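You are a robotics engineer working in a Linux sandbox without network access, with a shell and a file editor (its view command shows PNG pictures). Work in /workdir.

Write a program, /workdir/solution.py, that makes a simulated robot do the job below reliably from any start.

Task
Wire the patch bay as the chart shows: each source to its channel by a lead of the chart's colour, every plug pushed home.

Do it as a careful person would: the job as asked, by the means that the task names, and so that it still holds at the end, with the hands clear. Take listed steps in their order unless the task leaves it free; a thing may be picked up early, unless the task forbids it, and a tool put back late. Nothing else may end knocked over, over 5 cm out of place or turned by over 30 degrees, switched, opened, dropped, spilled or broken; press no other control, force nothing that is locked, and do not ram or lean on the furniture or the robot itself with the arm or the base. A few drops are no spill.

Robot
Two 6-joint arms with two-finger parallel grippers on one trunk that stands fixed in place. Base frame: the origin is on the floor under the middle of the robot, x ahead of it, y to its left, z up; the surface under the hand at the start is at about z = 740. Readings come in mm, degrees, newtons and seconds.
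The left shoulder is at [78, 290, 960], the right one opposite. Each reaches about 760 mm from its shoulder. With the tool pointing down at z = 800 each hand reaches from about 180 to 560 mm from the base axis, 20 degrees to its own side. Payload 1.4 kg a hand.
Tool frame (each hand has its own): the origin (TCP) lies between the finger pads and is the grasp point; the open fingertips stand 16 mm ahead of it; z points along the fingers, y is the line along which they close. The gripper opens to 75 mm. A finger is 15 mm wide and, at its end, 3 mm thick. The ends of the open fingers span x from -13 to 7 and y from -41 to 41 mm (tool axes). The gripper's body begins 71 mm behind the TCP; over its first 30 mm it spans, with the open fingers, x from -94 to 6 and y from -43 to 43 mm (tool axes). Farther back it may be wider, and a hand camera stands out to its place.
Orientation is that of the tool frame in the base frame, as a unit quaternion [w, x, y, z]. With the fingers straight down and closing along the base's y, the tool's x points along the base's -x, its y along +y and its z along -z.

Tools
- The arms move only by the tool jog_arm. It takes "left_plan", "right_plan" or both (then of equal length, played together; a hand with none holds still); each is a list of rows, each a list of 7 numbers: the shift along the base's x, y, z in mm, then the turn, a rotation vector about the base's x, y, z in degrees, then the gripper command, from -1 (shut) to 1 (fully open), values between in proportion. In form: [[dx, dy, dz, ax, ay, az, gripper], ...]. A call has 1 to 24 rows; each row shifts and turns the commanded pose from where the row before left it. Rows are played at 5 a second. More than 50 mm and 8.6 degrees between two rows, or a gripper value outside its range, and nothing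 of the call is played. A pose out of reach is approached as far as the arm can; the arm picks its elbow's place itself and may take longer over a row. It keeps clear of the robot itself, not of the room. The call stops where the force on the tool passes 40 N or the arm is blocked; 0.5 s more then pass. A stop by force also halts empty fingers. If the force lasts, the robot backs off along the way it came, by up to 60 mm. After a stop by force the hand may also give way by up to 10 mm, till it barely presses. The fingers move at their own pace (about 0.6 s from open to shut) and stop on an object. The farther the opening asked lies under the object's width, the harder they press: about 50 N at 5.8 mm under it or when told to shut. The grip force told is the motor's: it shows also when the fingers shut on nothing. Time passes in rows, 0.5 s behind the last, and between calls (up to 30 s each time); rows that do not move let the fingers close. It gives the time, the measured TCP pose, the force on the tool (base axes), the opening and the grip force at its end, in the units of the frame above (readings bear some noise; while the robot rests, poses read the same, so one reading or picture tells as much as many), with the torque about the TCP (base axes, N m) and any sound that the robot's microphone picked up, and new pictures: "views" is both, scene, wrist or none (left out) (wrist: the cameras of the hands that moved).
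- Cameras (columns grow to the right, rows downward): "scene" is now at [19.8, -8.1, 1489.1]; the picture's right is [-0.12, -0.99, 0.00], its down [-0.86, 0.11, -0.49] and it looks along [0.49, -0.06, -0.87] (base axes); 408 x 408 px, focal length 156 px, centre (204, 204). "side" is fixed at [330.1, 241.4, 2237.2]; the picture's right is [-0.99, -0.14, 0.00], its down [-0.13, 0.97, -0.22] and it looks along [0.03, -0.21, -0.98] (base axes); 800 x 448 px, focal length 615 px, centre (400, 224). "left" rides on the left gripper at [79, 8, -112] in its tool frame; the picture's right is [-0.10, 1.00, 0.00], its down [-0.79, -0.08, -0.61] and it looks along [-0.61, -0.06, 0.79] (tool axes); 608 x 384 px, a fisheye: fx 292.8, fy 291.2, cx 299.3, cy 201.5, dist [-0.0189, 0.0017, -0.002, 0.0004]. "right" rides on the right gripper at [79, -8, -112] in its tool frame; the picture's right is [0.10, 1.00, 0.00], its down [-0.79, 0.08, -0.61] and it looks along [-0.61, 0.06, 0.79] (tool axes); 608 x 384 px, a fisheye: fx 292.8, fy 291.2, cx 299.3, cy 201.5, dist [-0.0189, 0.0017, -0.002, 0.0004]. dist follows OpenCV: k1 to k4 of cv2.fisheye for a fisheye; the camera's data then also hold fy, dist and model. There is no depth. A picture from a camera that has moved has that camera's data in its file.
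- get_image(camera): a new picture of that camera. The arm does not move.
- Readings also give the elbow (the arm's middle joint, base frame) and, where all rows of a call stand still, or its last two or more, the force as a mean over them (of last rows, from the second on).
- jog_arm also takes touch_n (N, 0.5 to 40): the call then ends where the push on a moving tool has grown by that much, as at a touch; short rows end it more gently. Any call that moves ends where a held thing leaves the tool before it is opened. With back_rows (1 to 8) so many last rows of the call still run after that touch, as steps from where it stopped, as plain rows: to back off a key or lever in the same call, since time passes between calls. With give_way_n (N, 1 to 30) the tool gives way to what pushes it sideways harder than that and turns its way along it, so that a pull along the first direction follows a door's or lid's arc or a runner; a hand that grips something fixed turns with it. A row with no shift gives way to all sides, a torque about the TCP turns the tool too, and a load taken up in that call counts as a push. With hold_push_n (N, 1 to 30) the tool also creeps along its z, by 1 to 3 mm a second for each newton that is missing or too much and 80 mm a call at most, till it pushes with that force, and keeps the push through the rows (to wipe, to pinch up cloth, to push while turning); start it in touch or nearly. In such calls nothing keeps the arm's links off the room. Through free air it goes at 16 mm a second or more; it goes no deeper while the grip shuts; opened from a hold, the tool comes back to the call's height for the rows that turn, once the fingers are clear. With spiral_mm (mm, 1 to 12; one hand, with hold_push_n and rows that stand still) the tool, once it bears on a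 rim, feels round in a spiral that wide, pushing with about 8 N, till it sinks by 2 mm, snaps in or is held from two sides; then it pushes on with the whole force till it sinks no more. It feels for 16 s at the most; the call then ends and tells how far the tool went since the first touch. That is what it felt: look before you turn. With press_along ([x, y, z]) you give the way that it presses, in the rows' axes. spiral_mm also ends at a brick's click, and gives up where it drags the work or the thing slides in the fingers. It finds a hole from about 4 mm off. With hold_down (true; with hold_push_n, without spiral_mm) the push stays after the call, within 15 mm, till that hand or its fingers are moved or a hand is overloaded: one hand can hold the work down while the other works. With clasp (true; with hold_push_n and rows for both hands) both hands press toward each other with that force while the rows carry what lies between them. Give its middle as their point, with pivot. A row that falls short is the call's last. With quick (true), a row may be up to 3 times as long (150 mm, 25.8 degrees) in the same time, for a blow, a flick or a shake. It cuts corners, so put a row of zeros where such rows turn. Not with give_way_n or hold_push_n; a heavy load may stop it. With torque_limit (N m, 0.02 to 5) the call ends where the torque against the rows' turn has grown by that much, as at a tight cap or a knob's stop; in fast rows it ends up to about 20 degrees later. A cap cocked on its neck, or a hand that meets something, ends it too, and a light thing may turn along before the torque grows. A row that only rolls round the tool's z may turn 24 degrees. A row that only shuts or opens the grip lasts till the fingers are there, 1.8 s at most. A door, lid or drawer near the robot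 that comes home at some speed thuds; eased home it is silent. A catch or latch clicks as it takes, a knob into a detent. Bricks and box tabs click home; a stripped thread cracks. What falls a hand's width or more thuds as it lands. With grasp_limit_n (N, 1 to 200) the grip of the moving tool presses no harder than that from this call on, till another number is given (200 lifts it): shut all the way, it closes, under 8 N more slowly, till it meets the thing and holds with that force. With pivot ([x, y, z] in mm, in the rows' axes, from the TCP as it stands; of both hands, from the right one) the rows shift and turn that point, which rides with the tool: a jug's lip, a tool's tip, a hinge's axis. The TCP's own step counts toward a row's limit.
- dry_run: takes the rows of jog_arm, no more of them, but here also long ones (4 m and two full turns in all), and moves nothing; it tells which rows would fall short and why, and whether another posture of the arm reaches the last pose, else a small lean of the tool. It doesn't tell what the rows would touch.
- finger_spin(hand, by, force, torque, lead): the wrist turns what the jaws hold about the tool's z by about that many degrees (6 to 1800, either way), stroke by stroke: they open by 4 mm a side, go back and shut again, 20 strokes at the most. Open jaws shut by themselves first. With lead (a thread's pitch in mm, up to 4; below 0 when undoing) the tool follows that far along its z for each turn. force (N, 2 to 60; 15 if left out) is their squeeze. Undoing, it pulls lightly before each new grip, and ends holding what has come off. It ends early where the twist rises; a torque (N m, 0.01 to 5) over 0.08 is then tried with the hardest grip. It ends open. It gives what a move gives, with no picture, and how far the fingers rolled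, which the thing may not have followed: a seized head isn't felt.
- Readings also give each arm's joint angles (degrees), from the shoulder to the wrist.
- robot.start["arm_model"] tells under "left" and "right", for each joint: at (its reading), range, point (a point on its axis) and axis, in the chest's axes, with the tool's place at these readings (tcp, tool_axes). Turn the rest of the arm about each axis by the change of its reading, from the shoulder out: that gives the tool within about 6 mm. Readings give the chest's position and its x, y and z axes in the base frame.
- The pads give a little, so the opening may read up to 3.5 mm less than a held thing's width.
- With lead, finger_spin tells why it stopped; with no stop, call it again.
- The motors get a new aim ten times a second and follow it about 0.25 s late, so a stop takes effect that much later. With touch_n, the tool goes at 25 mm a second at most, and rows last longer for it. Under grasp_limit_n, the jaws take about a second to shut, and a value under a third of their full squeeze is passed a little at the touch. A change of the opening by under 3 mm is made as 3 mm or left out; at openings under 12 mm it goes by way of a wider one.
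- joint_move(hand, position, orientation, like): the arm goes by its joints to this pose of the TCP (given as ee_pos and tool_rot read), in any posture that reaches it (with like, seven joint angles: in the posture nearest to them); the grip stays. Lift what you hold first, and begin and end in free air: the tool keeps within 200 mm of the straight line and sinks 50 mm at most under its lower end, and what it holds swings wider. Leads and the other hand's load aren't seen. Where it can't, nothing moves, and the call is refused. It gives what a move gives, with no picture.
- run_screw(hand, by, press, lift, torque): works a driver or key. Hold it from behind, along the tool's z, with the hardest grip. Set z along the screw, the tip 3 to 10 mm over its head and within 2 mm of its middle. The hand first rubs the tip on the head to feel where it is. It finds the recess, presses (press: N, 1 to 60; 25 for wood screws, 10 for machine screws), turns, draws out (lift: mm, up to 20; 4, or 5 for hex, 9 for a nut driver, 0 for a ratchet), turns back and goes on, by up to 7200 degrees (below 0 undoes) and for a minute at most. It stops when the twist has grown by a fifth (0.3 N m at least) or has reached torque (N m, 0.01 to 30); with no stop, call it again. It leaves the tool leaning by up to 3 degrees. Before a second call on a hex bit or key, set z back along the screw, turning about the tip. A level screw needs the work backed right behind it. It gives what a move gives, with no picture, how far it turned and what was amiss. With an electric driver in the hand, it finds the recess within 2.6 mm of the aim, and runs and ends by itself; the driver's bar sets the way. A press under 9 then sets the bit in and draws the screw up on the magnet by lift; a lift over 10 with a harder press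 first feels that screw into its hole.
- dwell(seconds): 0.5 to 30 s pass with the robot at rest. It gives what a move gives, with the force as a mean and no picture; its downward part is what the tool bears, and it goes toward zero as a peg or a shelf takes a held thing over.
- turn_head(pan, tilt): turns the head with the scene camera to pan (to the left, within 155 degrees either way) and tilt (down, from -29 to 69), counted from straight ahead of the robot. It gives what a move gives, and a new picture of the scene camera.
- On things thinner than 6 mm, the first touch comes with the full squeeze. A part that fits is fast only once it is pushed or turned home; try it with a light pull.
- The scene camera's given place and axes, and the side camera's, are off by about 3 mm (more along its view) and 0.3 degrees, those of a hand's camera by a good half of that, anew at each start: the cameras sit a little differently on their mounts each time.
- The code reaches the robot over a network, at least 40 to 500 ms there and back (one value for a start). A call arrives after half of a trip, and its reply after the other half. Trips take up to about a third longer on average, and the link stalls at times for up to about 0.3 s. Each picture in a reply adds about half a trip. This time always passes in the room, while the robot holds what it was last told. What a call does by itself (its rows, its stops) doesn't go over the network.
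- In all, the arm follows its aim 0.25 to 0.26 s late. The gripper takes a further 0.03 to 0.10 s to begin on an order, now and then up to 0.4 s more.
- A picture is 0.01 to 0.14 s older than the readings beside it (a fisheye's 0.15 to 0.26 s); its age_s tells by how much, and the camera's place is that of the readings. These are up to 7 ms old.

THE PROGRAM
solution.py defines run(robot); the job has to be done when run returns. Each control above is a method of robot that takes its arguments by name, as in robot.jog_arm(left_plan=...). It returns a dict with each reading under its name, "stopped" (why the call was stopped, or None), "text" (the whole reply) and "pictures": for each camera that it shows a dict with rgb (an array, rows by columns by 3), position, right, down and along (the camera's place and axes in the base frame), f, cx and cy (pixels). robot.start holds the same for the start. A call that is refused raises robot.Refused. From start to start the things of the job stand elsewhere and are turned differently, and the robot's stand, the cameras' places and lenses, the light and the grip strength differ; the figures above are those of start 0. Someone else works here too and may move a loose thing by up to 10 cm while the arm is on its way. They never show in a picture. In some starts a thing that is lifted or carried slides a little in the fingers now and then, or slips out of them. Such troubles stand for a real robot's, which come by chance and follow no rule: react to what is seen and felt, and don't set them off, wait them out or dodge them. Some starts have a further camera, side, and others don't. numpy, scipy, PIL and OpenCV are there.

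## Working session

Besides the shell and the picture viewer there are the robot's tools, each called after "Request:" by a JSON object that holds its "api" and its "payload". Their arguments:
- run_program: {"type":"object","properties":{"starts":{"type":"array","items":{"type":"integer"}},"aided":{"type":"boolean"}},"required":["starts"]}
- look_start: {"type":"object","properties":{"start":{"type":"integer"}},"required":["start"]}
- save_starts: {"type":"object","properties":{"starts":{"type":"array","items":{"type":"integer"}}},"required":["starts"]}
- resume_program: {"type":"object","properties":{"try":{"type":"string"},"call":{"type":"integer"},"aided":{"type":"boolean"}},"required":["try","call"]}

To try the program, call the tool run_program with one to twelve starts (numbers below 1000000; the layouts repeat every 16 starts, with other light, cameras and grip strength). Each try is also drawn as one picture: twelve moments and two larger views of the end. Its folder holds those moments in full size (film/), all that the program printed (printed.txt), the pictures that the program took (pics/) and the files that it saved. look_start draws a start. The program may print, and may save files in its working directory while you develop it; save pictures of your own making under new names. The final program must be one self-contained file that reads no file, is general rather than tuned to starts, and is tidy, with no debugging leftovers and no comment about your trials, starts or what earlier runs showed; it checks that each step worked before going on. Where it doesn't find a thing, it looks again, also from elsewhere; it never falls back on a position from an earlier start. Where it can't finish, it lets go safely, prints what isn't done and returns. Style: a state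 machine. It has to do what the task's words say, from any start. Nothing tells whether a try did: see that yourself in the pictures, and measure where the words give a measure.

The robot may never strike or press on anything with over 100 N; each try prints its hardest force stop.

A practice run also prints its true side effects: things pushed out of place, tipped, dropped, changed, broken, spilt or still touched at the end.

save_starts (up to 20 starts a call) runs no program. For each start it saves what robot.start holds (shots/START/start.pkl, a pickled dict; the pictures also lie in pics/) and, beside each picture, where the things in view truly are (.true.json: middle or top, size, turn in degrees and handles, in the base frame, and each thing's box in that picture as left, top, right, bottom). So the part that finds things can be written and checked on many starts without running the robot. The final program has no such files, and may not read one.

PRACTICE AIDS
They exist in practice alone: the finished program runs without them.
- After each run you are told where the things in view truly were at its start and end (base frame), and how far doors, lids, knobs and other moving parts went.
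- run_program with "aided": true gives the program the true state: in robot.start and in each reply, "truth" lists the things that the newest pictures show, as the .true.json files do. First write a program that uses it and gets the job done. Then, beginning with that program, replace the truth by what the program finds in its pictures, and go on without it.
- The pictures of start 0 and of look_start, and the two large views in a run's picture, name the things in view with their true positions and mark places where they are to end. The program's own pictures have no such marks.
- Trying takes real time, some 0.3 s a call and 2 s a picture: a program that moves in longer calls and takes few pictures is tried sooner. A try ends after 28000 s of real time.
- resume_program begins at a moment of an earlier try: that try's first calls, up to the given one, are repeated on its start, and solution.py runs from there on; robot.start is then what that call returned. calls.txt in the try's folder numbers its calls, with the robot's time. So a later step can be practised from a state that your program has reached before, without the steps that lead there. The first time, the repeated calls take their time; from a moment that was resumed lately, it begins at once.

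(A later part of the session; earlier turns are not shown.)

```bash
cd /workdir && wc -l src/*.py && cat src/a_base.py src/b_arm.py
```

```text
   193 src/a_base.py
   311 src/b_arm.py
   124 src/c_plug.py
   161 src/d_bay.py
   160 src/e_table.py
    51 src/f_chart.py
    91 src/g_grip.py
   151 src/h_cell.py
   261 src/i_fitter.py
   267 src/j_plan.py
   332 src/k_job.py
  2102 total
import collections
import enum
import functools
import itertools
import re

import cv2
import numpy as np
from scipy.optimize import least_squares, linear_sum_assignment
from scipy.spatial import ConvexHull
from scipy.spatial.distance import cdist
from scipy.spatial.transform import Rotation

# ---------------------------------------------------------------------------
# Sizes of the things, in mm
# ---------------------------------------------------------------------------

TABLE_Z = 740.0
COLUMNS = 9
JACK_PITCH = 44.0
JACK_RING_RADIUS = 8.0
ROW_HEIGHTS = (70.0, 34.0)          # sources above, channels below
BAY_DEPTH, BAY_LENGTH, BAY_HEIGHT = 110.0, 428.0, 99.0
# Bay frame: origin at the foot of the front's middle, x into the bay, z up.
JACKS = np.array([[0.0, (COLUMNS // 2 - column) * JACK_PITCH, height]
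                  for height in ROW_HEIGHTS for column in range(COLUMNS)])

PLUG_RADIUS = 7.0
PLUG_HALF = 17.0                    # half the length of the coloured body
PIN_LENGTH = 30.0
BOOT_LENGTH = 12.0
BOOT_RADII = (4.0, 2.8)
CORD_LENGTH = 270.0
CORD_RADIUS = 2.3
COLOURS = ("red", "blue", "yellow")

UP = np.array([0.0, 0.0, 1.0])
CAMERA = np.array([79.0, 0.0, -112.0])      # in the tool's frame


# ---------------------------------------------------------------------------
# Geometry
# ---------------------------------------------------------------------------

def unit(v):
    v = np.asarray(v, float)
    return v / np.maximum(np.linalg.norm(v, axis=-1, keepdims=True), 1e-9)


def turn(vector):
    """Rotation matrix of a rotation vector in degrees."""
    return cv2.Rodrigues(np.radians(np.asarray(vector, float)))[0]


def turn_vector(matrix):
    return np.degrees(Rotation.from_matrix(matrix).as_rotvec())


def heading(yaw):
    return np.array([np.cos(np.radians(yaw)), np.sin(np.radians(yaw)), 0.0])


def yaw_of(v):
    return float(np.degrees(np.arctan2(v[1], v[0])))


def wrap(angle):
    return (angle + 180.0) % 360.0 - 180.0


def attitude(yaw, tilt, roll=0.0):
    """Tool axes: fingers down, swung forward by tilt, leant right by roll, turned by yaw."""
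    return turn([0, 0, yaw]) @ turn([roll, 0, 0]) @ turn([0, -tilt, 0]) @ np.diag([-1.0, 1.0, -1.0])


def angles_of(rotation):
    """The yaw, tilt and roll of an attitude."""
    yaw, roll, pitch = Rotation.from_matrix(rotation @ np.diag([-1.0, 1.0, -1.0])).as_euler("ZXY", degrees=True)
    return np.array([yaw, -pitch, roll])


class Frame:
    """A rigid pose: maps points of its own axes into those of its parent."""

    def __init__(self, origin, axes):
        self.origin, self.axes = np.array(origin, float), np.array(axes, float)

    def __call__(self, points):
        return np.asarray(points, float) @ self.axes.T + self.origin

    def __matmul__(self, other):
        return Frame(self(other.origin), self.axes @ other.axes)

    @property
    def inverse(self):
        return Frame(-self.axes.T @ self.origin, self.axes.T)

    def nudged(self, shift, rotation=(0, 0, 0), about=None):
        """Turned about a point (the origin unless given) and shifted, both in the parent's axes."""
        about, step = self.origin if about is None else about, turn(rotation)
        return Frame(about + step @ (self.origin - about) + shift, step @ self.axes)


def sample(image, uv):
    """Bilinear samples of an image at any array of pixel positions."""
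    flat = np.nan_to_num(uv.reshape(-1, 2), nan=-9.0).astype(np.float32)
    count = len(flat)
    flat = np.pad(flat, ((0, -count % 512), (0, 0))).reshape(-1, 512, 2)
    out = cv2.remap(image, flat, None, cv2.INTER_LINEAR, borderMode=cv2.BORDER_REPLICATE)
    return out.reshape((-1,) + image.shape[2:])[:count].reshape(uv.shape[:-1] + image.shape[2:])


class View:
    """A hand camera's picture and the camera's pose (axes: right, down, along)."""

    def __init__(self, picture, camera):
        self.rgb = np.asarray(picture["rgb"])
        self.focal = np.array([picture["f"], picture.get("fy", picture["f"])], float)
        self.centre = np.array([picture["cx"], picture["cy"]], float)
        self.dist = np.array(picture["dist"], float)
        self.camera = camera
        self.layers = {}

    def placed(self, camera):
        """The same picture with another camera pose."""
        other = object.__new__(View)
        other.__dict__.update(self.__dict__, camera=camera)
        return other

    def mask_hand(self, mount, opening):
        """Note which pixels show the room: those inside the lens's circle and off the long, black fingers."""
        height, width = self.rgb.shape[:2]
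        grid = np.stack(np.meshgrid(np.arange(width), np.arange(height)), -1)
        hand, half = np.zeros((height, width), np.uint8), opening / 2
        fingers = ((9, half + 7, 20), (-9, half + 7, 20), (9, half + 34, -45), (-94, half + 34, -50))
        for part in (fingers, ((9, 54, -52), (9, 60, -110), (-94, 54, -52))):
            corners = self.placed(mount).project([(x, side * y, z) for side in (-1, 1) for x, y, z in part])
            cv2.fillConvexPoly(hand, cv2.convexHull(np.round(corners).astype(np.int32)), 1)
        shade = cv2.morphologyEx(cv2.blur(self.rgb.max(-1), (3, 3)), cv2.MORPH_CLOSE, np.ones((41, 1)))
        dark = hand * (shade < 1.5 * np.percentile(shade[hand > 0], 40) + 18)
        lens = np.linalg.norm((grid - self.centre) / self.focal, axis=-1) < 1.02
        self.layers["clear"] = np.float32(lens & (cv2.dilate(dark, np.ones((5, 3))) == 0))

    def _stretch(self, theta):
        t, k = theta * theta, self.dist
        return 1 + t * (k[0] + t * (k[1] + t * (k[2] + t * k[3])))

    def project(self, points):
        local = (np.asarray(points, float) - self.camera.origin) @ self.camera.axes
        radius = np.maximum(np.hypot(local[..., 0], local[..., 1]), 1e-9)
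        theta = np.minimum(np.arctan2(radius, local[..., 2]), 1.7)
        return self.centre + self.focal * local[..., :2] * (theta * self._stretch(theta) / radius)[..., None]

    def rays(self, uv):
        xy = (np.asarray(uv, float) - self.centre) / self.focal
        bent = np.maximum(np.linalg.norm(xy, axis=-1), 1e-9)
        theta = bent
        for _ in range(5):
            theta = bent / self._stretch(theta)
        local = np.concatenate([xy * (np.sin(theta) / bent)[..., None], np.cos(theta)[..., None]], -1)
        return local @ self.camera.axes.T

    def shows(self, uv, margin=3):
        """Which pixel positions lie in the picture and inside the lens's circle."""
        height, width = self.rgb.shape[:2]
        return ((uv[..., 0] > margin) & (uv[..., 0] < width - 1 - margin)
                & (uv[..., 1] > margin) & (uv[..., 1] < height - 1 - margin)
                & (np.linalg.norm((uv - self.centre) / self.focal, axis=-1) < 1.02))

    def clear(self, uv):
        """Which pixel positions show the room rather than the gripper."""
        return self.shows(uv) & (sample(self.layers["clear"], uv) > 0.99)

    def layer(self, name):
        """Brightness, how strongly each pixel has one of the leads' colours, or whether it lies at any of them."""
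        if name not in self.layers:
            smooth = cv2.GaussianBlur(self.rgb.astype(np.float32), (0, 0), 0.6)
            r, g, b = cv2.split(smooth)
            self.layers.update(
                grey=(r + g + b) / 3,
                red=(r - np.maximum(g, b)) / (r + g + 24),
                blue=(b - r) / (b + r + 24),
                yellow=(g - b) / (g + b + 24) - 1.5 * np.maximum((r - g) / (r + g + 24) - 0.2, 0))
            strongest = np.max([self.layers[colour] for colour in COLOURS], 0)
            self.layers["coloured"] = cv2.dilate(np.float32(strongest > 0.22), np.ones((5, 5)))
        return self.layers[name]

    def chroma(self, colour):
        """A colour difference that is zero for greys; unlike a ratio, it keeps edges where they are."""
        if "chroma " + colour not in self.layers:
            r, g, b = cv2.split(cv2.GaussianBlur(self.rgb.astype(np.float32), (0, 0), 0.6))
            self.layers.update({"chroma red": r - g, "chroma blue": b - r, "chroma yellow": g - b})
        return self.layers["chroma " + colour]


# ---------------------------------------------------------------------------
# Arms
# ---------------------------------------------------------------------------

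class Setback(Exception):
    """A step did not work; the job looks again and plans anew."""


class Chain:
    """An arm's kinematics, from the model that the robot gives."""

    USED = [0, 1, 3, 4, 5, 6]       # of the seven angles in a reading, one never moves

    def __init__(self, start, hand):
        model = start["arm_model"][hand]
        chest = Frame(start["chest position"], np.array(start["chest axes"], float).T)
        self.zero = np.array(model["at"], float)[self.USED]
        self.low, self.high = np.array(model["range"], float)[self.USED].T
        self.points = chest(model["point"])[self.USED]
        self.hinges = unit(np.array(model["axis"], float)[self.USED] @ chest.axes.T)
        u, _, v = np.linalg.svd(chest.axes @ np.array(model["tool_axes"], float).T)
        self.tool = Frame(chest(model["tcp"]), u @ v)

    def links(self, joints):
        """The tool's pose, and each joint's point and axis."""
        rotation, shift = np.eye(3), np.zeros(3)
        points, hinges = np.empty((6, 3)), np.empty((6, 3))
        for i in range(6):
            points[i], hinges[i] = rotation @ self.points[i] + shift, rotation @ self.hinges[i]
            step = turn(hinges[i] * (joints[i] - self.zero[i]))
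            rotation, shift = step @ rotation, step @ (shift - points[i]) + points[i]
        return Frame(shift, rotation) @ self.tool, points, hinges

    def pose(self, joints):
        return self.links(joints)[0]

    def jacobian(self, joints, point=None):
        """Shift of a point on the tool (mm) and turn of the tool (degrees) per degree of each joint."""
        tool, points, hinges = self.links(joints)
        lever = (tool.origin if point is None else point) - points
        return np.vstack([np.radians(np.cross(hinges, lever).T), hinges.T])

    def solve(self, pose):
        """Joint angles, elbow up, for a tool pose; None if it is too far. Limits are not checked.

        The first joint swings the arm's plane, the next three bend in it, and the last two meet
        in the wrist, so the angles follow in closed form.
        """
        def swing(hinge, a, b):
            return np.degrees(np.arctan2(hinge @ np.cross(a, b), a @ b - (a @ hinge) * (b @ hinge)))

        p, h, change = self.points, self.hinges, pose @ self.tool.inverse
        wrist = p[5] + h[5] * ((p[4] - p[5]) @ h[5])
        goal = change(wrist)
        first = swing(h[0], wrist - p[0], goal - p[0])
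        back = turn(-first * h[0])
        rotation, goal = back @ change.axes, back @ (goal - p[0]) + p[0]
        last = rotation @ h[5]
        if abs(last @ h[1]) > 0.9995:
            return None
        sideways = unit(np.cross(last, h[1])) * np.sign(np.cross(h[5], h[1]) @ h[4])
        pitch = swing(h[1], h[4], sideways)
        level = turn(pitch * h[1])
        fifth = swing(h[4], h[5], level.T @ last)
        sixth = swing(h[5], h[4], (level @ turn(fifth * h[4])).T @ rotation @ h[4])
        upper, fore, reach = (v - h[1] * (v @ h[1]) for v in (
            p[2] - p[1], p[3] - p[2], goal - level @ (wrist - p[3]) - p[1]))
        cosine = (reach @ reach - upper @ upper - fore @ fore) / (2 * np.linalg.norm(upper) * np.linalg.norm(fore))
        if abs(cosine) > 1:
            return None
        bend = swing(h[1], upper, fore)
        third = np.sign(bend) * np.degrees(np.arccos(cosine)) - bend
        second = swing(h[1], upper + turn(third * h[1]) @ fore, reach)
        senses = np.sign(h[1:4] @ h[1])
        return wrap(self.zero + [first, *(senses * [second, third, pitch - second - third]), fifth, sixth])

    def polish(self, joints, pose):
        """Joint angles that meet a pose exactly, from angles that nearly do."""
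        for _ in range(2):
            tool = self.pose(joints)
            error = np.concatenate([pose.origin - tool.origin, turn_vector(pose.axes @ tool.axes.T)])
            joints = joints + np.linalg.lstsq(self.jacobian(joints), error, rcond=1e-4)[0]
        return joints


def gap(a, b):
    """Distance (mm) and angle (degrees) between two poses."""
    return np.linalg.norm(b.origin - a.origin), np.linalg.norm(turn_vector(b.axes @ a.axes.T))


class Arm:
    """One soft arm, steered in joint angles so that friction, backlash and give can be made up for."""

    STIFFNESS = np.array([80.0, 80.0, 80.0, 10.0, 10.0, 10.0])      # N m per radian
    FRICTION = np.array([0.48, 1.1, 0.88, 0.8, 0.64, 0.54])         # degrees that a moving joint lags
    BACKLASH = np.array([0.15, 0.1, 0.05, 0.55, 0.6, 1.4])          # degrees that a link trails its motor
    MARGINS = np.array([[4.0, 4.0, 30.0, 4.0, 6.0, 4.0],            # degrees kept from the joints' lower limits
                        [4.0, 4.0, 10.0, 4.0, 6.0, 4.0]])           # and from their upper ones
    LAST_ROOM = -2.5                                                # how far corrections may eat into them
    MOST_LAG = (177.0, 34.0)                                        # a little more counts as a blocked arm

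    def __init__(self, robot, hand):
        self.robot, self.hand, self.side = robot, hand, 1 if hand == "left" else -1
        self.fellow = None          # the other arm
        self.chain = Chain(robot.start, hand)
        self.offsets = np.zeros(6)
        self.lags = np.array([-self.FRICTION, self.FRICTION])
        self.aim = self.reading = self.chain.polish(self.chain.zero, self.read_pose(robot.start))
        self.sense = np.zeros(6)
        self.opening = self.width = robot.start[hand + "_grip_width"]
        self.mount = None
        self.view = None
        self.gripped = None         # where a plug was meant to sit in the fingers, in the tool's frame
        self.held = None            # where it was last seen to sit

    # -- where the arm is

    def read_pose(self, reply):
        w, x, y, z = reply[self.hand + "_tool_rot"]
        return Frame(reply[self.hand + "_ee_pos"], Rotation.from_quat([x, y, z, w]).as_matrix())

    @property
    def joints(self):
        """The best guess of the true joint angles."""
        return self.reading + self.offsets - self.BACKLASH * np.tanh((self.aim - self.reading) / 0.3)

    @property
    def pose(self):
        return self.chain.pose(self.joints)

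    def room(self, pose):
        """Degrees that all joints have to spare in a pose; below zero if it lies beyond the arm.

        Each 2 mm between the hand's camera and the robot's own stand count as a degree.
        """
        joints = self.chain.solve(pose)
        if joints is None:
            return -90.0
        joints, (x, _, z) = joints - self.offsets, pose(CAMERA)
        spare = np.array([joints - self.chain.low, self.chain.high - joints]) - self.MARGINS
        return float(min(spare.min(), (x - np.interp(z, (880, 910), (202, 158))) / 2))

    def solve(self, pose, spare=0.0):
        """True joint angles for a pose, or None if it lies beyond the arm."""
        return self.chain.polish(self.chain.solve(pose), pose) if self.room(pose) > spare else None

    def radial(self, point):
        """The yaw in which the arm reaches a point without turning its wrist."""
        return yaw_of(point - self.chain.points[0])

    def skeleton(self, joints):
        """Points along the forearm, the hand and the camera's bracket."""
        pose, (_, _, elbow, pitch, _, wrist), _ = self.chain.links(joints)
        palm = pose([-30, 0, -60])
        ends = ((elbow, pitch), (pitch, wrist), (wrist, palm), (palm, pose.origin), (wrist, pose(CAMERA)))
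        return np.vstack([np.linspace(a, b, 6) for a, b in ends])

    def give(self, joints, force, point=None):
        """Degrees by which the motors must aim past the joints to bear with a pure force on a point of the tool."""
        return np.degrees(np.degrees(self.chain.jacobian(joints, point)[:3]).T @ force / 1000 / self.STIFFNESS)

    def way(self, direction):
        """Degrees of each joint per mm of straight travel."""
        return np.linalg.solve(self.chain.jacobian(self.joints), np.concatenate([unit(direction), np.zeros(3)]))

    # -- talking to the robot

    def take(self, reply):
        """Note what a reply tells of this arm. After a stop, both arms aim at where they are."""
        read = self.read_pose(reply)
        self.reading = self.chain.polish(np.array(reply[self.hand + "_joint angles"], float)[Chain.USED], read)
        self.width = reply[self.hand + "_grip_width"]
        if reply["stopped"]:
            self.aim = self.reading
        picture = reply["pictures"].get(self.hand)
        if picture is not None:
            if self.mount is None:
                u, _, v = np.linalg.svd(np.array([picture[k] for k in ("right", "down", "along")], float).T)
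                self.mount = read.inverse @ Frame(picture["position"], u @ v)
            self.view = View(picture, self.pose @ self.mount)
            self.view.mask_hand(self.mount, self.width)

    def send(self, aims, look):
        """Play one call, with a row for each aim."""
        aims = [self.aim] + aims
        poses, grip = [self.chain.pose(aim) for aim in aims], float(np.clip(self.opening / 37.5 - 1, -1, 1))
        rows = [[*np.round([*(b.origin - a.origin), *turn_vector(b.axes @ a.axes.T)], 6).tolist(), grip]
                for a, b in zip(poses, poses[1:])]
        reply = self.robot.jog_arm(**{self.hand + "_plan": rows}, **({"views": "wrist"} if look else {}))
        self.aim = aims[-1]
        short = re.search(r"out of reach.*\(row (\d+): ([^;]*); short by ([\d.]+) mm", reply["text"])
        if short:
            row = int(short[1])
            missing = min(float(short[3]) / (gap(poses[row - 1], poses[row])[0] + 1e-6), 1)
            self.aim = aims[row] + missing * (aims[row - 1] - aims[row])
        self.take(reply)
        self.fellow.take(reply)
        if reply["stopped"] or short:
            raise Setback(f"the {self.hand} arm: {reply['stopped'] or short[2]}")

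    def play(self, aims, rest=1, look=False, opening=None):
        """Send the motors through these aims, one a row, and wait `rest` rows."""
        if opening is not None:
            self.opening = opening
        rows = [self.aim]
        for aim in aims:
            distance, angle = gap(self.chain.pose(rows[-1]), self.chain.pose(aim))
            rows += list(np.linspace(rows[-1], aim, int(max(distance / 44, angle / 7.5)) + 2)[1:])
        rows = rows[1:] + rows[-1:] * (rest + look)
        calls = -(-len(rows) // 24)
        for call in range(calls):
            self.send(rows[call * len(rows) // calls:(call + 1) * len(rows) // calls], look and call == calls - 1)

    def trim(self, lag, spread):
        """In free air the motors lag by about so much; take anything more as an error in the reckoned aim."""
        self.aim = self.reading + np.clip(self.aim - self.reading, lag - spread * self.FRICTION, lag + spread * self.FRICTION)

    def look(self):
        self.play([], rest=0, look=True)
        return self.view

    def grip(self, opening, look=False):
        self.play([], rest=4, look=look, opening=opening)

    # -- moving

    def paced(self, path, speed):
        """Joint angles along a path, one set a row, easing in and out."""
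        poses = [self.chain.pose(joints) for joints in path]
        costs = [max(distance / speed, angle / min(7.0, speed / 4), np.abs(b - a).max() / 9)
                 for (distance, angle), a, b in zip(map(gap, poses, poses[1:]), path, path[1:])]
        marks = np.concatenate([[0], np.cumsum(costs)])
        count = int(np.ceil(marks[-1])) + 2
        paces = np.minimum(np.minimum(np.arange(1, count + 1) / 2, (np.arange(count, 0, -1) / 3) ** 1.5), 1)
        stations = np.cumsum(paces) / paces.sum() * marks[-1]
        return np.array([np.interp(stations, marks, column) for column in np.transpose(path)]).T

    def aims_for(self, targets):
        """Motor aims that bring the links to these true angles against friction and backlash."""
        aims, here = [], self.joints
        for target in targets:
            moving = np.abs(target - here) > 0.04
            self.sense = np.where(moving, np.sign(target - here), self.sense)
            here = np.where(moving, target, here)
            lag = np.where(self.sense > 0, self.lags[1], self.lags[0]) * np.abs(self.sense)
            aims.append(target - self.offsets + self.sense * self.BACKLASH + lag)
        return aims

    def line(self, start, end):
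        """Joint angles along a straight line, leaving out what is beyond reach on the way."""
        first, last = angles_of(start.axes), angles_of(end.axes)
        count = int(max(np.linalg.norm(end.origin - start.origin) / 25, np.abs(last - first).max() / 8)) + 1
        poses = [Frame(start.origin + share * (end.origin - start.origin), attitude(*(first + share * (last - first))))
                 for share in np.linspace(0, 1, count + 1)[1:]]
        return [self.solve(pose, self.LAST_ROOM) for pose in poses if self.room(pose) > self.LAST_ROOM]

    def follow(self, *poses, speed=40.0, **options):
        """Go in straight lines through poses, as far as they are within reach."""
        path = [self.joints] * 2
        for start, end in zip((self.pose,) + poses, poses):
            path += self.line(start, end)
        self.play(self.aims_for(self.paced(path, speed)), **options)

    def move(self, *poses, **options):
        """Follow poses to the last one, which has to be within reach."""
        if self.room(poses[-1]) < self.LAST_ROOM:
            raise Setback(f"the {self.hand} arm can't reach {np.round(poses[-1].origin)}")
        self.follow(*poses, **options)

    def settle(self, pose, direction, run=8.0, **options):
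        """Come to a pose exactly, by a run-up in which every joint already turns as it will next."""
        target = self.solve(pose, self.LAST_ROOM)
        if target is None:
            raise Setback(f"the {self.hand} arm can't reach {np.round(pose.origin)}")
        way = np.linalg.solve(self.chain.jacobian(target), np.concatenate([unit(direction), np.zeros(3)]))
        sense = np.where(way < 0, -1.0, 1.0)
        back = target - run * way - sense * (0.1 + 0.3 * self.FRICTION + 0.3 * self.BACKLASH)
        there = list(self.paced([self.joints, back], 25.0)[1:])
        ahead = [back + share * (target - back) for share in (0.0, 0.35, 0.65, 0.85, 0.95, 1.0)]
        self.play(self.aims_for(there + ahead), **options)
        self.trim(sense * self.FRICTION, 1.0)
        self.lags[(sense > 0).astype(int), np.arange(6)] = self.aim - self.reading

    def press(self, force, point, advance=0.0, wiggle=0.0, rows=4, **options):
        """Bear with a pure force on a point of the tool, expecting it to yield by `advance` mm.

        With a wiggle, the tool then circles about that point by so many degrees, which frees a canted pin.
        """
        way = self.way(force)
        give = self.give(self.joints, force, point) + advance * way + np.where(way > 0, self.lags[1], self.lags[0])
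        here = self.chain.pose(self.reading)
        for _ in range(40):
            aim = self.reading + give
            if (np.all(np.array(gap(here, self.chain.pose(aim))) < self.MOST_LAG)
                    and np.all((aim > self.chain.low + 1) & (aim < self.chain.high - 1))):
                break
            give *= 0.97
        aims = list(np.linspace(self.aim, self.reading + give, rows + 1)[1:])
        if wiggle:
            across = unit(np.cross(UP, force))
            turns = np.hstack([np.zeros((2, 3)), wiggle * np.array([across, np.cross(unit(force), across)])])
            swings = np.linalg.solve(self.chain.jacobian(self.joints, point), turns.T)
            aims += [aims[-1] + size * swings @ heading(45 * row)[:2] for row, size in enumerate([0.5] + [1] * 8 + [0.5, 0])]
        self.play(aims, **options)

    def relax(self, **options):
        """Stop bearing on anything."""
        for rows in (5, 1):
            self.play(np.linspace(self.aim, self.reading, rows + 1)[1:], **(options if rows == 1 else {"rest": 0}))
```

```bash
cd /workdir && cat src/g_grip.py src/h_cell.py
```

```text
# ---------------------------------------------------------------------------
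# Grips, and the room that a hand needs
# ---------------------------------------------------------------------------

PLUGGING_TILT = 42.0                # the hand leans back over the cord, so that it can push
FINGER_ENDS = np.array([(x, y, 16.0) for x in (-13, 7) for y in (-10, 10)])
HAND = np.array(
    [(x, side * half, z) for side in (-1, 0, 1) for z, half, front, back in (
        (16, 17, -13, 7), (-15, 26, -42, 7), (-48, 38, -73, 7), (-71, 45, -94, 6), (-110, 52, -94, 6), (-200, 52, -94, 0))
     for x in np.linspace(front, back, 4)]
    + [(x, y, z) for x in (40, 75, 103) for y in (-32, 0, 32) for z in (-135, -95)], float)


class Grip:
    """How the hand stands to a plug that lies on the table; with a swing, the plug turns as the fingers shut."""

    def __init__(self, tilt, roll, swing):
        self.tilt, self.roll, self.swing = tilt, roll, swing
        self.askew = abs(wrap(2 * swing) / 2)
        self.opening = 14 + 14 / np.cos(np.radians(self.askew)) + 20 * np.tan(np.radians(self.askew))
        self.cost = (roll / 11) ** 2 + (self.askew / 26) ** 2
        axes = attitude(swing, tilt, roll)
        depth = ((FINGER_ENDS @ axes.T)[:, 2].min() + PLUG_RADIUS) / np.cos(np.radians(roll))
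        ahead = np.array([9, 3, 7]) @ np.cos(np.radians([90 - tilt, tilt, swing]))
        self.tool = Frame(-turn([0, 0, swing]) @ turn([roll, 0, 0]) @ [ahead, 0, depth], axes)

    def on(self, plug):
        return Frame(plug.centre, turn([0, 0, plug.yaw])) @ self.tool

    def held(self, colour):
        """Where the plug will sit in the tool's frame."""
        return Plug(colour, np.zeros(3), heading(self.swing + 180 * (abs(self.swing) > 90))).moved(self.tool.inverse)


SWINGS = range(-50, 51, 10)
PLUGGING_GRIPS = sorted((Grip(PLUGGING_TILT, roll, swing) for roll in range(-14, 15, 7) for swing in SWINGS),
                        key=lambda grip: grip.cost)
PLAIN_GRIPS = sorted((Grip(tilt, roll, wrap(swing + flip)) for tilt in (20, 5, 35, 48) for flip in (0, 180)
                      for roll in range(-28, 29, 7) for swing in SWINGS), key=lambda grip: grip.cost)
USUAL_HOLD = PLUGGING_GRIPS[0].held("red")


def pose_for(held, goal, roll=0.0):
    """The tool pose that brings a held plug to a goal, with the hand leaning right by a roll about the plug."""
    def axes(axis, side):
        side = unit(side - axis * (side @ axis))
        return np.column_stack([axis, side, np.cross(axis, side)])

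    rotation = max((axes(goal.axis, sense * np.cross(UP, goal.axis)) @ axes(held.axis, np.array([0.0, 1, 0])).T
                    for sense in (1, -1)), key=lambda rotation: -rotation[2, 2])
    rotation = turn(roll * goal.axis) @ rotation
    return Frame(goal.centre - rotation @ held.centre, rotation)


def bite(held):
    """How far the fingers' ends reach past a held plug's axis."""
    return ((FINGER_ENDS - held.centre) @ unit(UP - held.axis * held.axis[2])).max()


def hanging_tip(held, axes):
    """Where, from the TCP, the tip of a held lead's other plug hangs."""
    radius, leaving = 55.0, -axes @ held.axis
    rise = np.arcsin(leaving[2])
    drop = CORD_LENGTH + radius * (np.cos(rise) - np.pi / 2 - rise) + BOOT_LENGTH + 2 * PLUG_HALF + PIN_LENGTH
    return axes @ held.boot + radius * (1 + leaving[2]) * unit(leaving * [1, 1, 0]) - drop * UP


def cord_between(first, second):
    """Points along a cord that joins two plugs in one bow."""
    t = np.linspace(0, 1, 28)[:, None]
    for handle in range(210, 0, -10):
        inner = [(plug.boot - handle * plug.axis) * [1, 1, 0] + TABLE_Z * UP for plug in (first, second)]
        curve = (1 - t) ** 3 * first.boot + 3 * t * (1 - t) * ((1 - t) * inner[0] + t * inner[1]) + t ** 3 * second.boot
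        if np.linalg.norm(np.diff(curve, axis=0), axis=1).sum() < CORD_LENGTH:
            break
    return curve


def box_clearance(points, boxes):
    """How far points keep from boxes (pairs of corners); below zero inside."""
    beyond = np.maximum(boxes[:, 0] - points[..., None, :], points[..., None, :] - boxes[:, 1])
    return np.where(beyond.max(-1) > 0, np.linalg.norm(np.maximum(beyond, 0), axis=-1), beyond.max(-1)).min(-1)


def finger_clearance(plug, grip, points):
    """How far points on the table keep from the place where the open fingers come down."""
    local = (points - plug.centre) @ turn([0, 0, plug.yaw + grip.swing])
    half = grip.opening / 2 + 4
    return box_clearance(local, np.array([[[-18, -half, -50], [12, half, 50]]])).min(initial=99.0)


# ---------------------------------------------------------------------------
# The work place: both arms, and what they have seen of it
# ---------------------------------------------------------------------------

class Cell:
    """Moves the arms about without hitting anything and keeps track of the bay."""

    SAFE_Z = TABLE_Z + 165.0
    # Camera places in the bay's frame, where along the front each looks, and the hand's roll.
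    BAY_VIEWS = {
        "right": (((-200, -130, 165), -110, 0), ((-230, -270, 220), -40, 12), ((-250, 40, 300), -70, -12),
                  ((-200, 90, 165), 100, 0)),
        "left": (((-230, 320, 220), 80, -12), ((-230, 370, 180), 60, 8), ((-250, 210, 300), 130, 12),
                 ((-200, 150, 165), 110, 0))}

    def __init__(self, robot):
        self.left, self.right = Arm(robot, "left"), Arm(robot, "right")
        self.left.fellow, self.right.fellow = self.arms = (self.right, self.left)
        self.panel = Panel()
        self.bay = Frame([480.0, -100.0, TABLE_Z], np.eye(3))
        self.aside = set()
        self.leads = []             # what lies on the table
        self.filled = {}            # the colour of the plug in each jack that has one

    def obstacles(self, jacks=()):
        """Boxes, in the bay's frame, round the bay, the chart, the plugs in their jacks and those to come."""
        boxes = [((0, -BAY_LENGTH / 2, -20), (BAY_DEPTH, BAY_LENGTH / 2, BAY_HEIGHT)),
                 ((125, -218, -20), (380, 240, 170)), ((180, -218, -20), (380, 240, 345))]
        return np.array(boxes + [((-62, y - 8, -20), (0, y + 8, z + 8)) for _, y, z in JACKS[[*self.filled, *jacks]]], float)

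    def hand_clearance(self, pose, jacks=()):
        """How far a hand in a pose keeps from the obstacles."""
        return box_clearance((self.bay.inverse @ pose)(HAND), self.obstacles(jacks)).min()

    def travel(self, arm, pose, height=SAFE_Z, alone=True, **options):
        """Go to a pose over the top of things, and round the front of the chart."""
        if alone:
            self.step_aside(arm.fellow)
        self.aside.discard(arm.hand)

        def exit_from(end):
            x, y, z = end.origin
            limit = self.bay([-40, 0, 0])[0]
            return [Frame([stop, y, max(z, height)], end.axes) for stop in ([x, limit] if x > limit else [x])]

        near = np.linalg.norm((pose.origin - arm.pose.origin)[:2]) < 60
        stops = exit_from(arm.pose)[:1] + exit_from(pose)[:1] if near else exit_from(arm.pose) + exit_from(pose)[::-1]
        arm.move(*stops, pose, **options)
        arm.trim(0.0, 3.5)

    @staticmethod
    def rest_pose(arm):
        return Frame([300, arm.side * 480, 1010], attitude(arm.side * 15, 15))

    def step_aside(self, arm):
        if arm.hand not in self.aside:
            self.travel(arm, self.rest_pose(arm), alone=False, rest=0)
            self.aside.add(arm.hand)

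    @staticmethod
    def gaze(camera, target, roll=0.0):
        """A tool pose that puts the camera at a place and shows the target just clear of the fingertips."""
        ray = np.asarray(target, float) - camera
        axes = attitude(yaw_of(ray), np.degrees(np.arctan2(np.hypot(*ray[:2]), -ray[2])) - 17.0, roll)
        return Frame(camera - axes @ CAMERA, axes)

    def look_from(self, arm, pose):
        """A picture from a pose, with the fingers shut; None if the pose is out of reach."""
        if arm.solve(pose) is None:
            return None
        self.travel(arm, pose, look=True, opening=1.0)
        return arm.view

    def find_bay(self):
        """Look for the bay's front from several places until both its ends show."""
        for arm, y, z in ((self.right, -130, 980), (self.right, -250, 1020), (self.left, 60, 1000), (self.right, -60, 900)):
            view = self.look_from(arm, self.gaze(np.array([215.0, y, z]), [480, y, TABLE_Z + 40]))
            if view is None:
                continue
            guesses = self.panel.search(view, Frame([480, y, TABLE_Z], np.eye(3)), range(-120, 121, 15),
                                        range(-20, 21, 5), (-5, -2.5, 0, 2.5, 5), (42, 240))
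            bay, agreeing = self.panel.best_fit(view, guesses[:6])
            columns = np.round([patch[1] / JACK_PITCH - 0.5 for patch in self.panel.patches])[agreeing]
            if len(agreeing) >= 12 and columns.min() <= 0 and columns.max() >= COLUMNS - 1:
                self.bay = upright(bay)
                return
        raise Setback("the patch bay wasn't found")

    def calibrate(self):
        """Look at the bay from many poses, to learn its front and the arms' true joint angles."""
        sightings, views = [], []
        for arm in self.arms:
            for camera, along, roll in self.BAY_VIEWS[arm.hand]:
                view = self.look_from(arm, self.gaze(self.bay(camera), self.bay([0, along, 50]), roll))
                if view is None:
                    continue
                guesses = self.panel.search(view, self.bay, range(-30, 31, 15), (-6, -3, 0, 3, 6), (-4, -2, 0, 2, 4), (42, 60))
                bay, agreeing = self.panel.best_fit(view, guesses[:4])
                if len(agreeing) >= 8:
                    sightings.append((arm, arm.joints - arm.offsets, arm.pose.inverse @ bay))
                    views.append((view, bay))
        if min(sum(sighting[0] is arm for sighting in sightings) for arm in self.arms) < 2:
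            raise Setback("the bay's front showed in too few pictures")
        self.bay, misses = calibrate(self.arms, sightings, self.bay)
        if np.median(misses) > 8 or np.sum(misses > 20) > 1:
            raise Setback("the pictures of the bay disagree")
        self.panel.learn([pair for pair, miss in zip(views, misses) if miss < 20])
        return misses

    def chart_views(self):
        for arm, camera in ((self.right, (-170, -20, 400)), (self.right, (-130, -110, 370)), (self.left, (-150, 190, 400))):
            view = self.look_from(arm, self.gaze(self.bay(camera), self.bay([200, 0, 260])))
            if view is not None:
                yield view

    def survey(self, point, arm=None, yaw=0.0, height=310.0):
        """Look at the table round a point, as steeply from above as an arm allows, and note what lies there."""
        arms = sorted(self.arms, key=lambda other: (other is not arm, -other.side * point[1]))
        for tilts, arm, share in itertools.product(((-10, -5, 0, 5), (10, 15, 20, 25, 30)), arms, (0.0, 0.5, 1.0)):
            for tilt in tilts:
                facing = yaw + share * (arm.radial(point) - yaw)
                camera = point * [1, 1, 0] + (TABLE_Z + height) * UP - height * np.tan(np.radians(tilt + 16)) * heading(facing)
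                axes = attitude(facing, tilt)
                pose = Frame(camera - axes @ CAMERA, axes)
                if self.hand_clearance(pose) > 30 and self.look_from(arm, pose) is not None:
                    self.note(arm.view)
                    return

    def note(self, view):
        """Bring the list of leads up to date with a picture."""
        def missing(plug):
            around = plug.centre + 35 * np.array([heading(yaw) for yaw in range(0, 360, 45)])
            return table_shows(view, self.bay, around, 48.0).all() and not any(lead.has(plug) for lead in seen)

        seen = [lead for lead in find_leads(view, self.bay) if lead.slant < 52]
        self.leads = [lead for lead in self.leads if lead.jack is not None or not any(map(missing, lead.plugs))]
        for lead in seen:
            same = [old for old in self.leads if old not in seen and any(map(old.has, lead.plugs))]
            if not any(old.jack is not None or len(old.plugs) > len(lead.plugs) or old.slant + 12 < lead.slant > 40
                       for old in same):
                self.leads = [old for old in self.leads if old not in same] + [lead]

    def half_plugged(self, jack, plug):
        """The lead that runs from a jack to a plug on the table."""
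        return Lead(plug.colour, [plug], cord_between(plug, jack_plug(self.bay, jack, plug.colour)), jack)

    def loop(self, wire):
        """The lead of a finished wire."""
        return Lead(wire.colour, [], cord_between(*(jack_plug(self.bay, jack, wire.colour) for jack in wire.jacks)))
```

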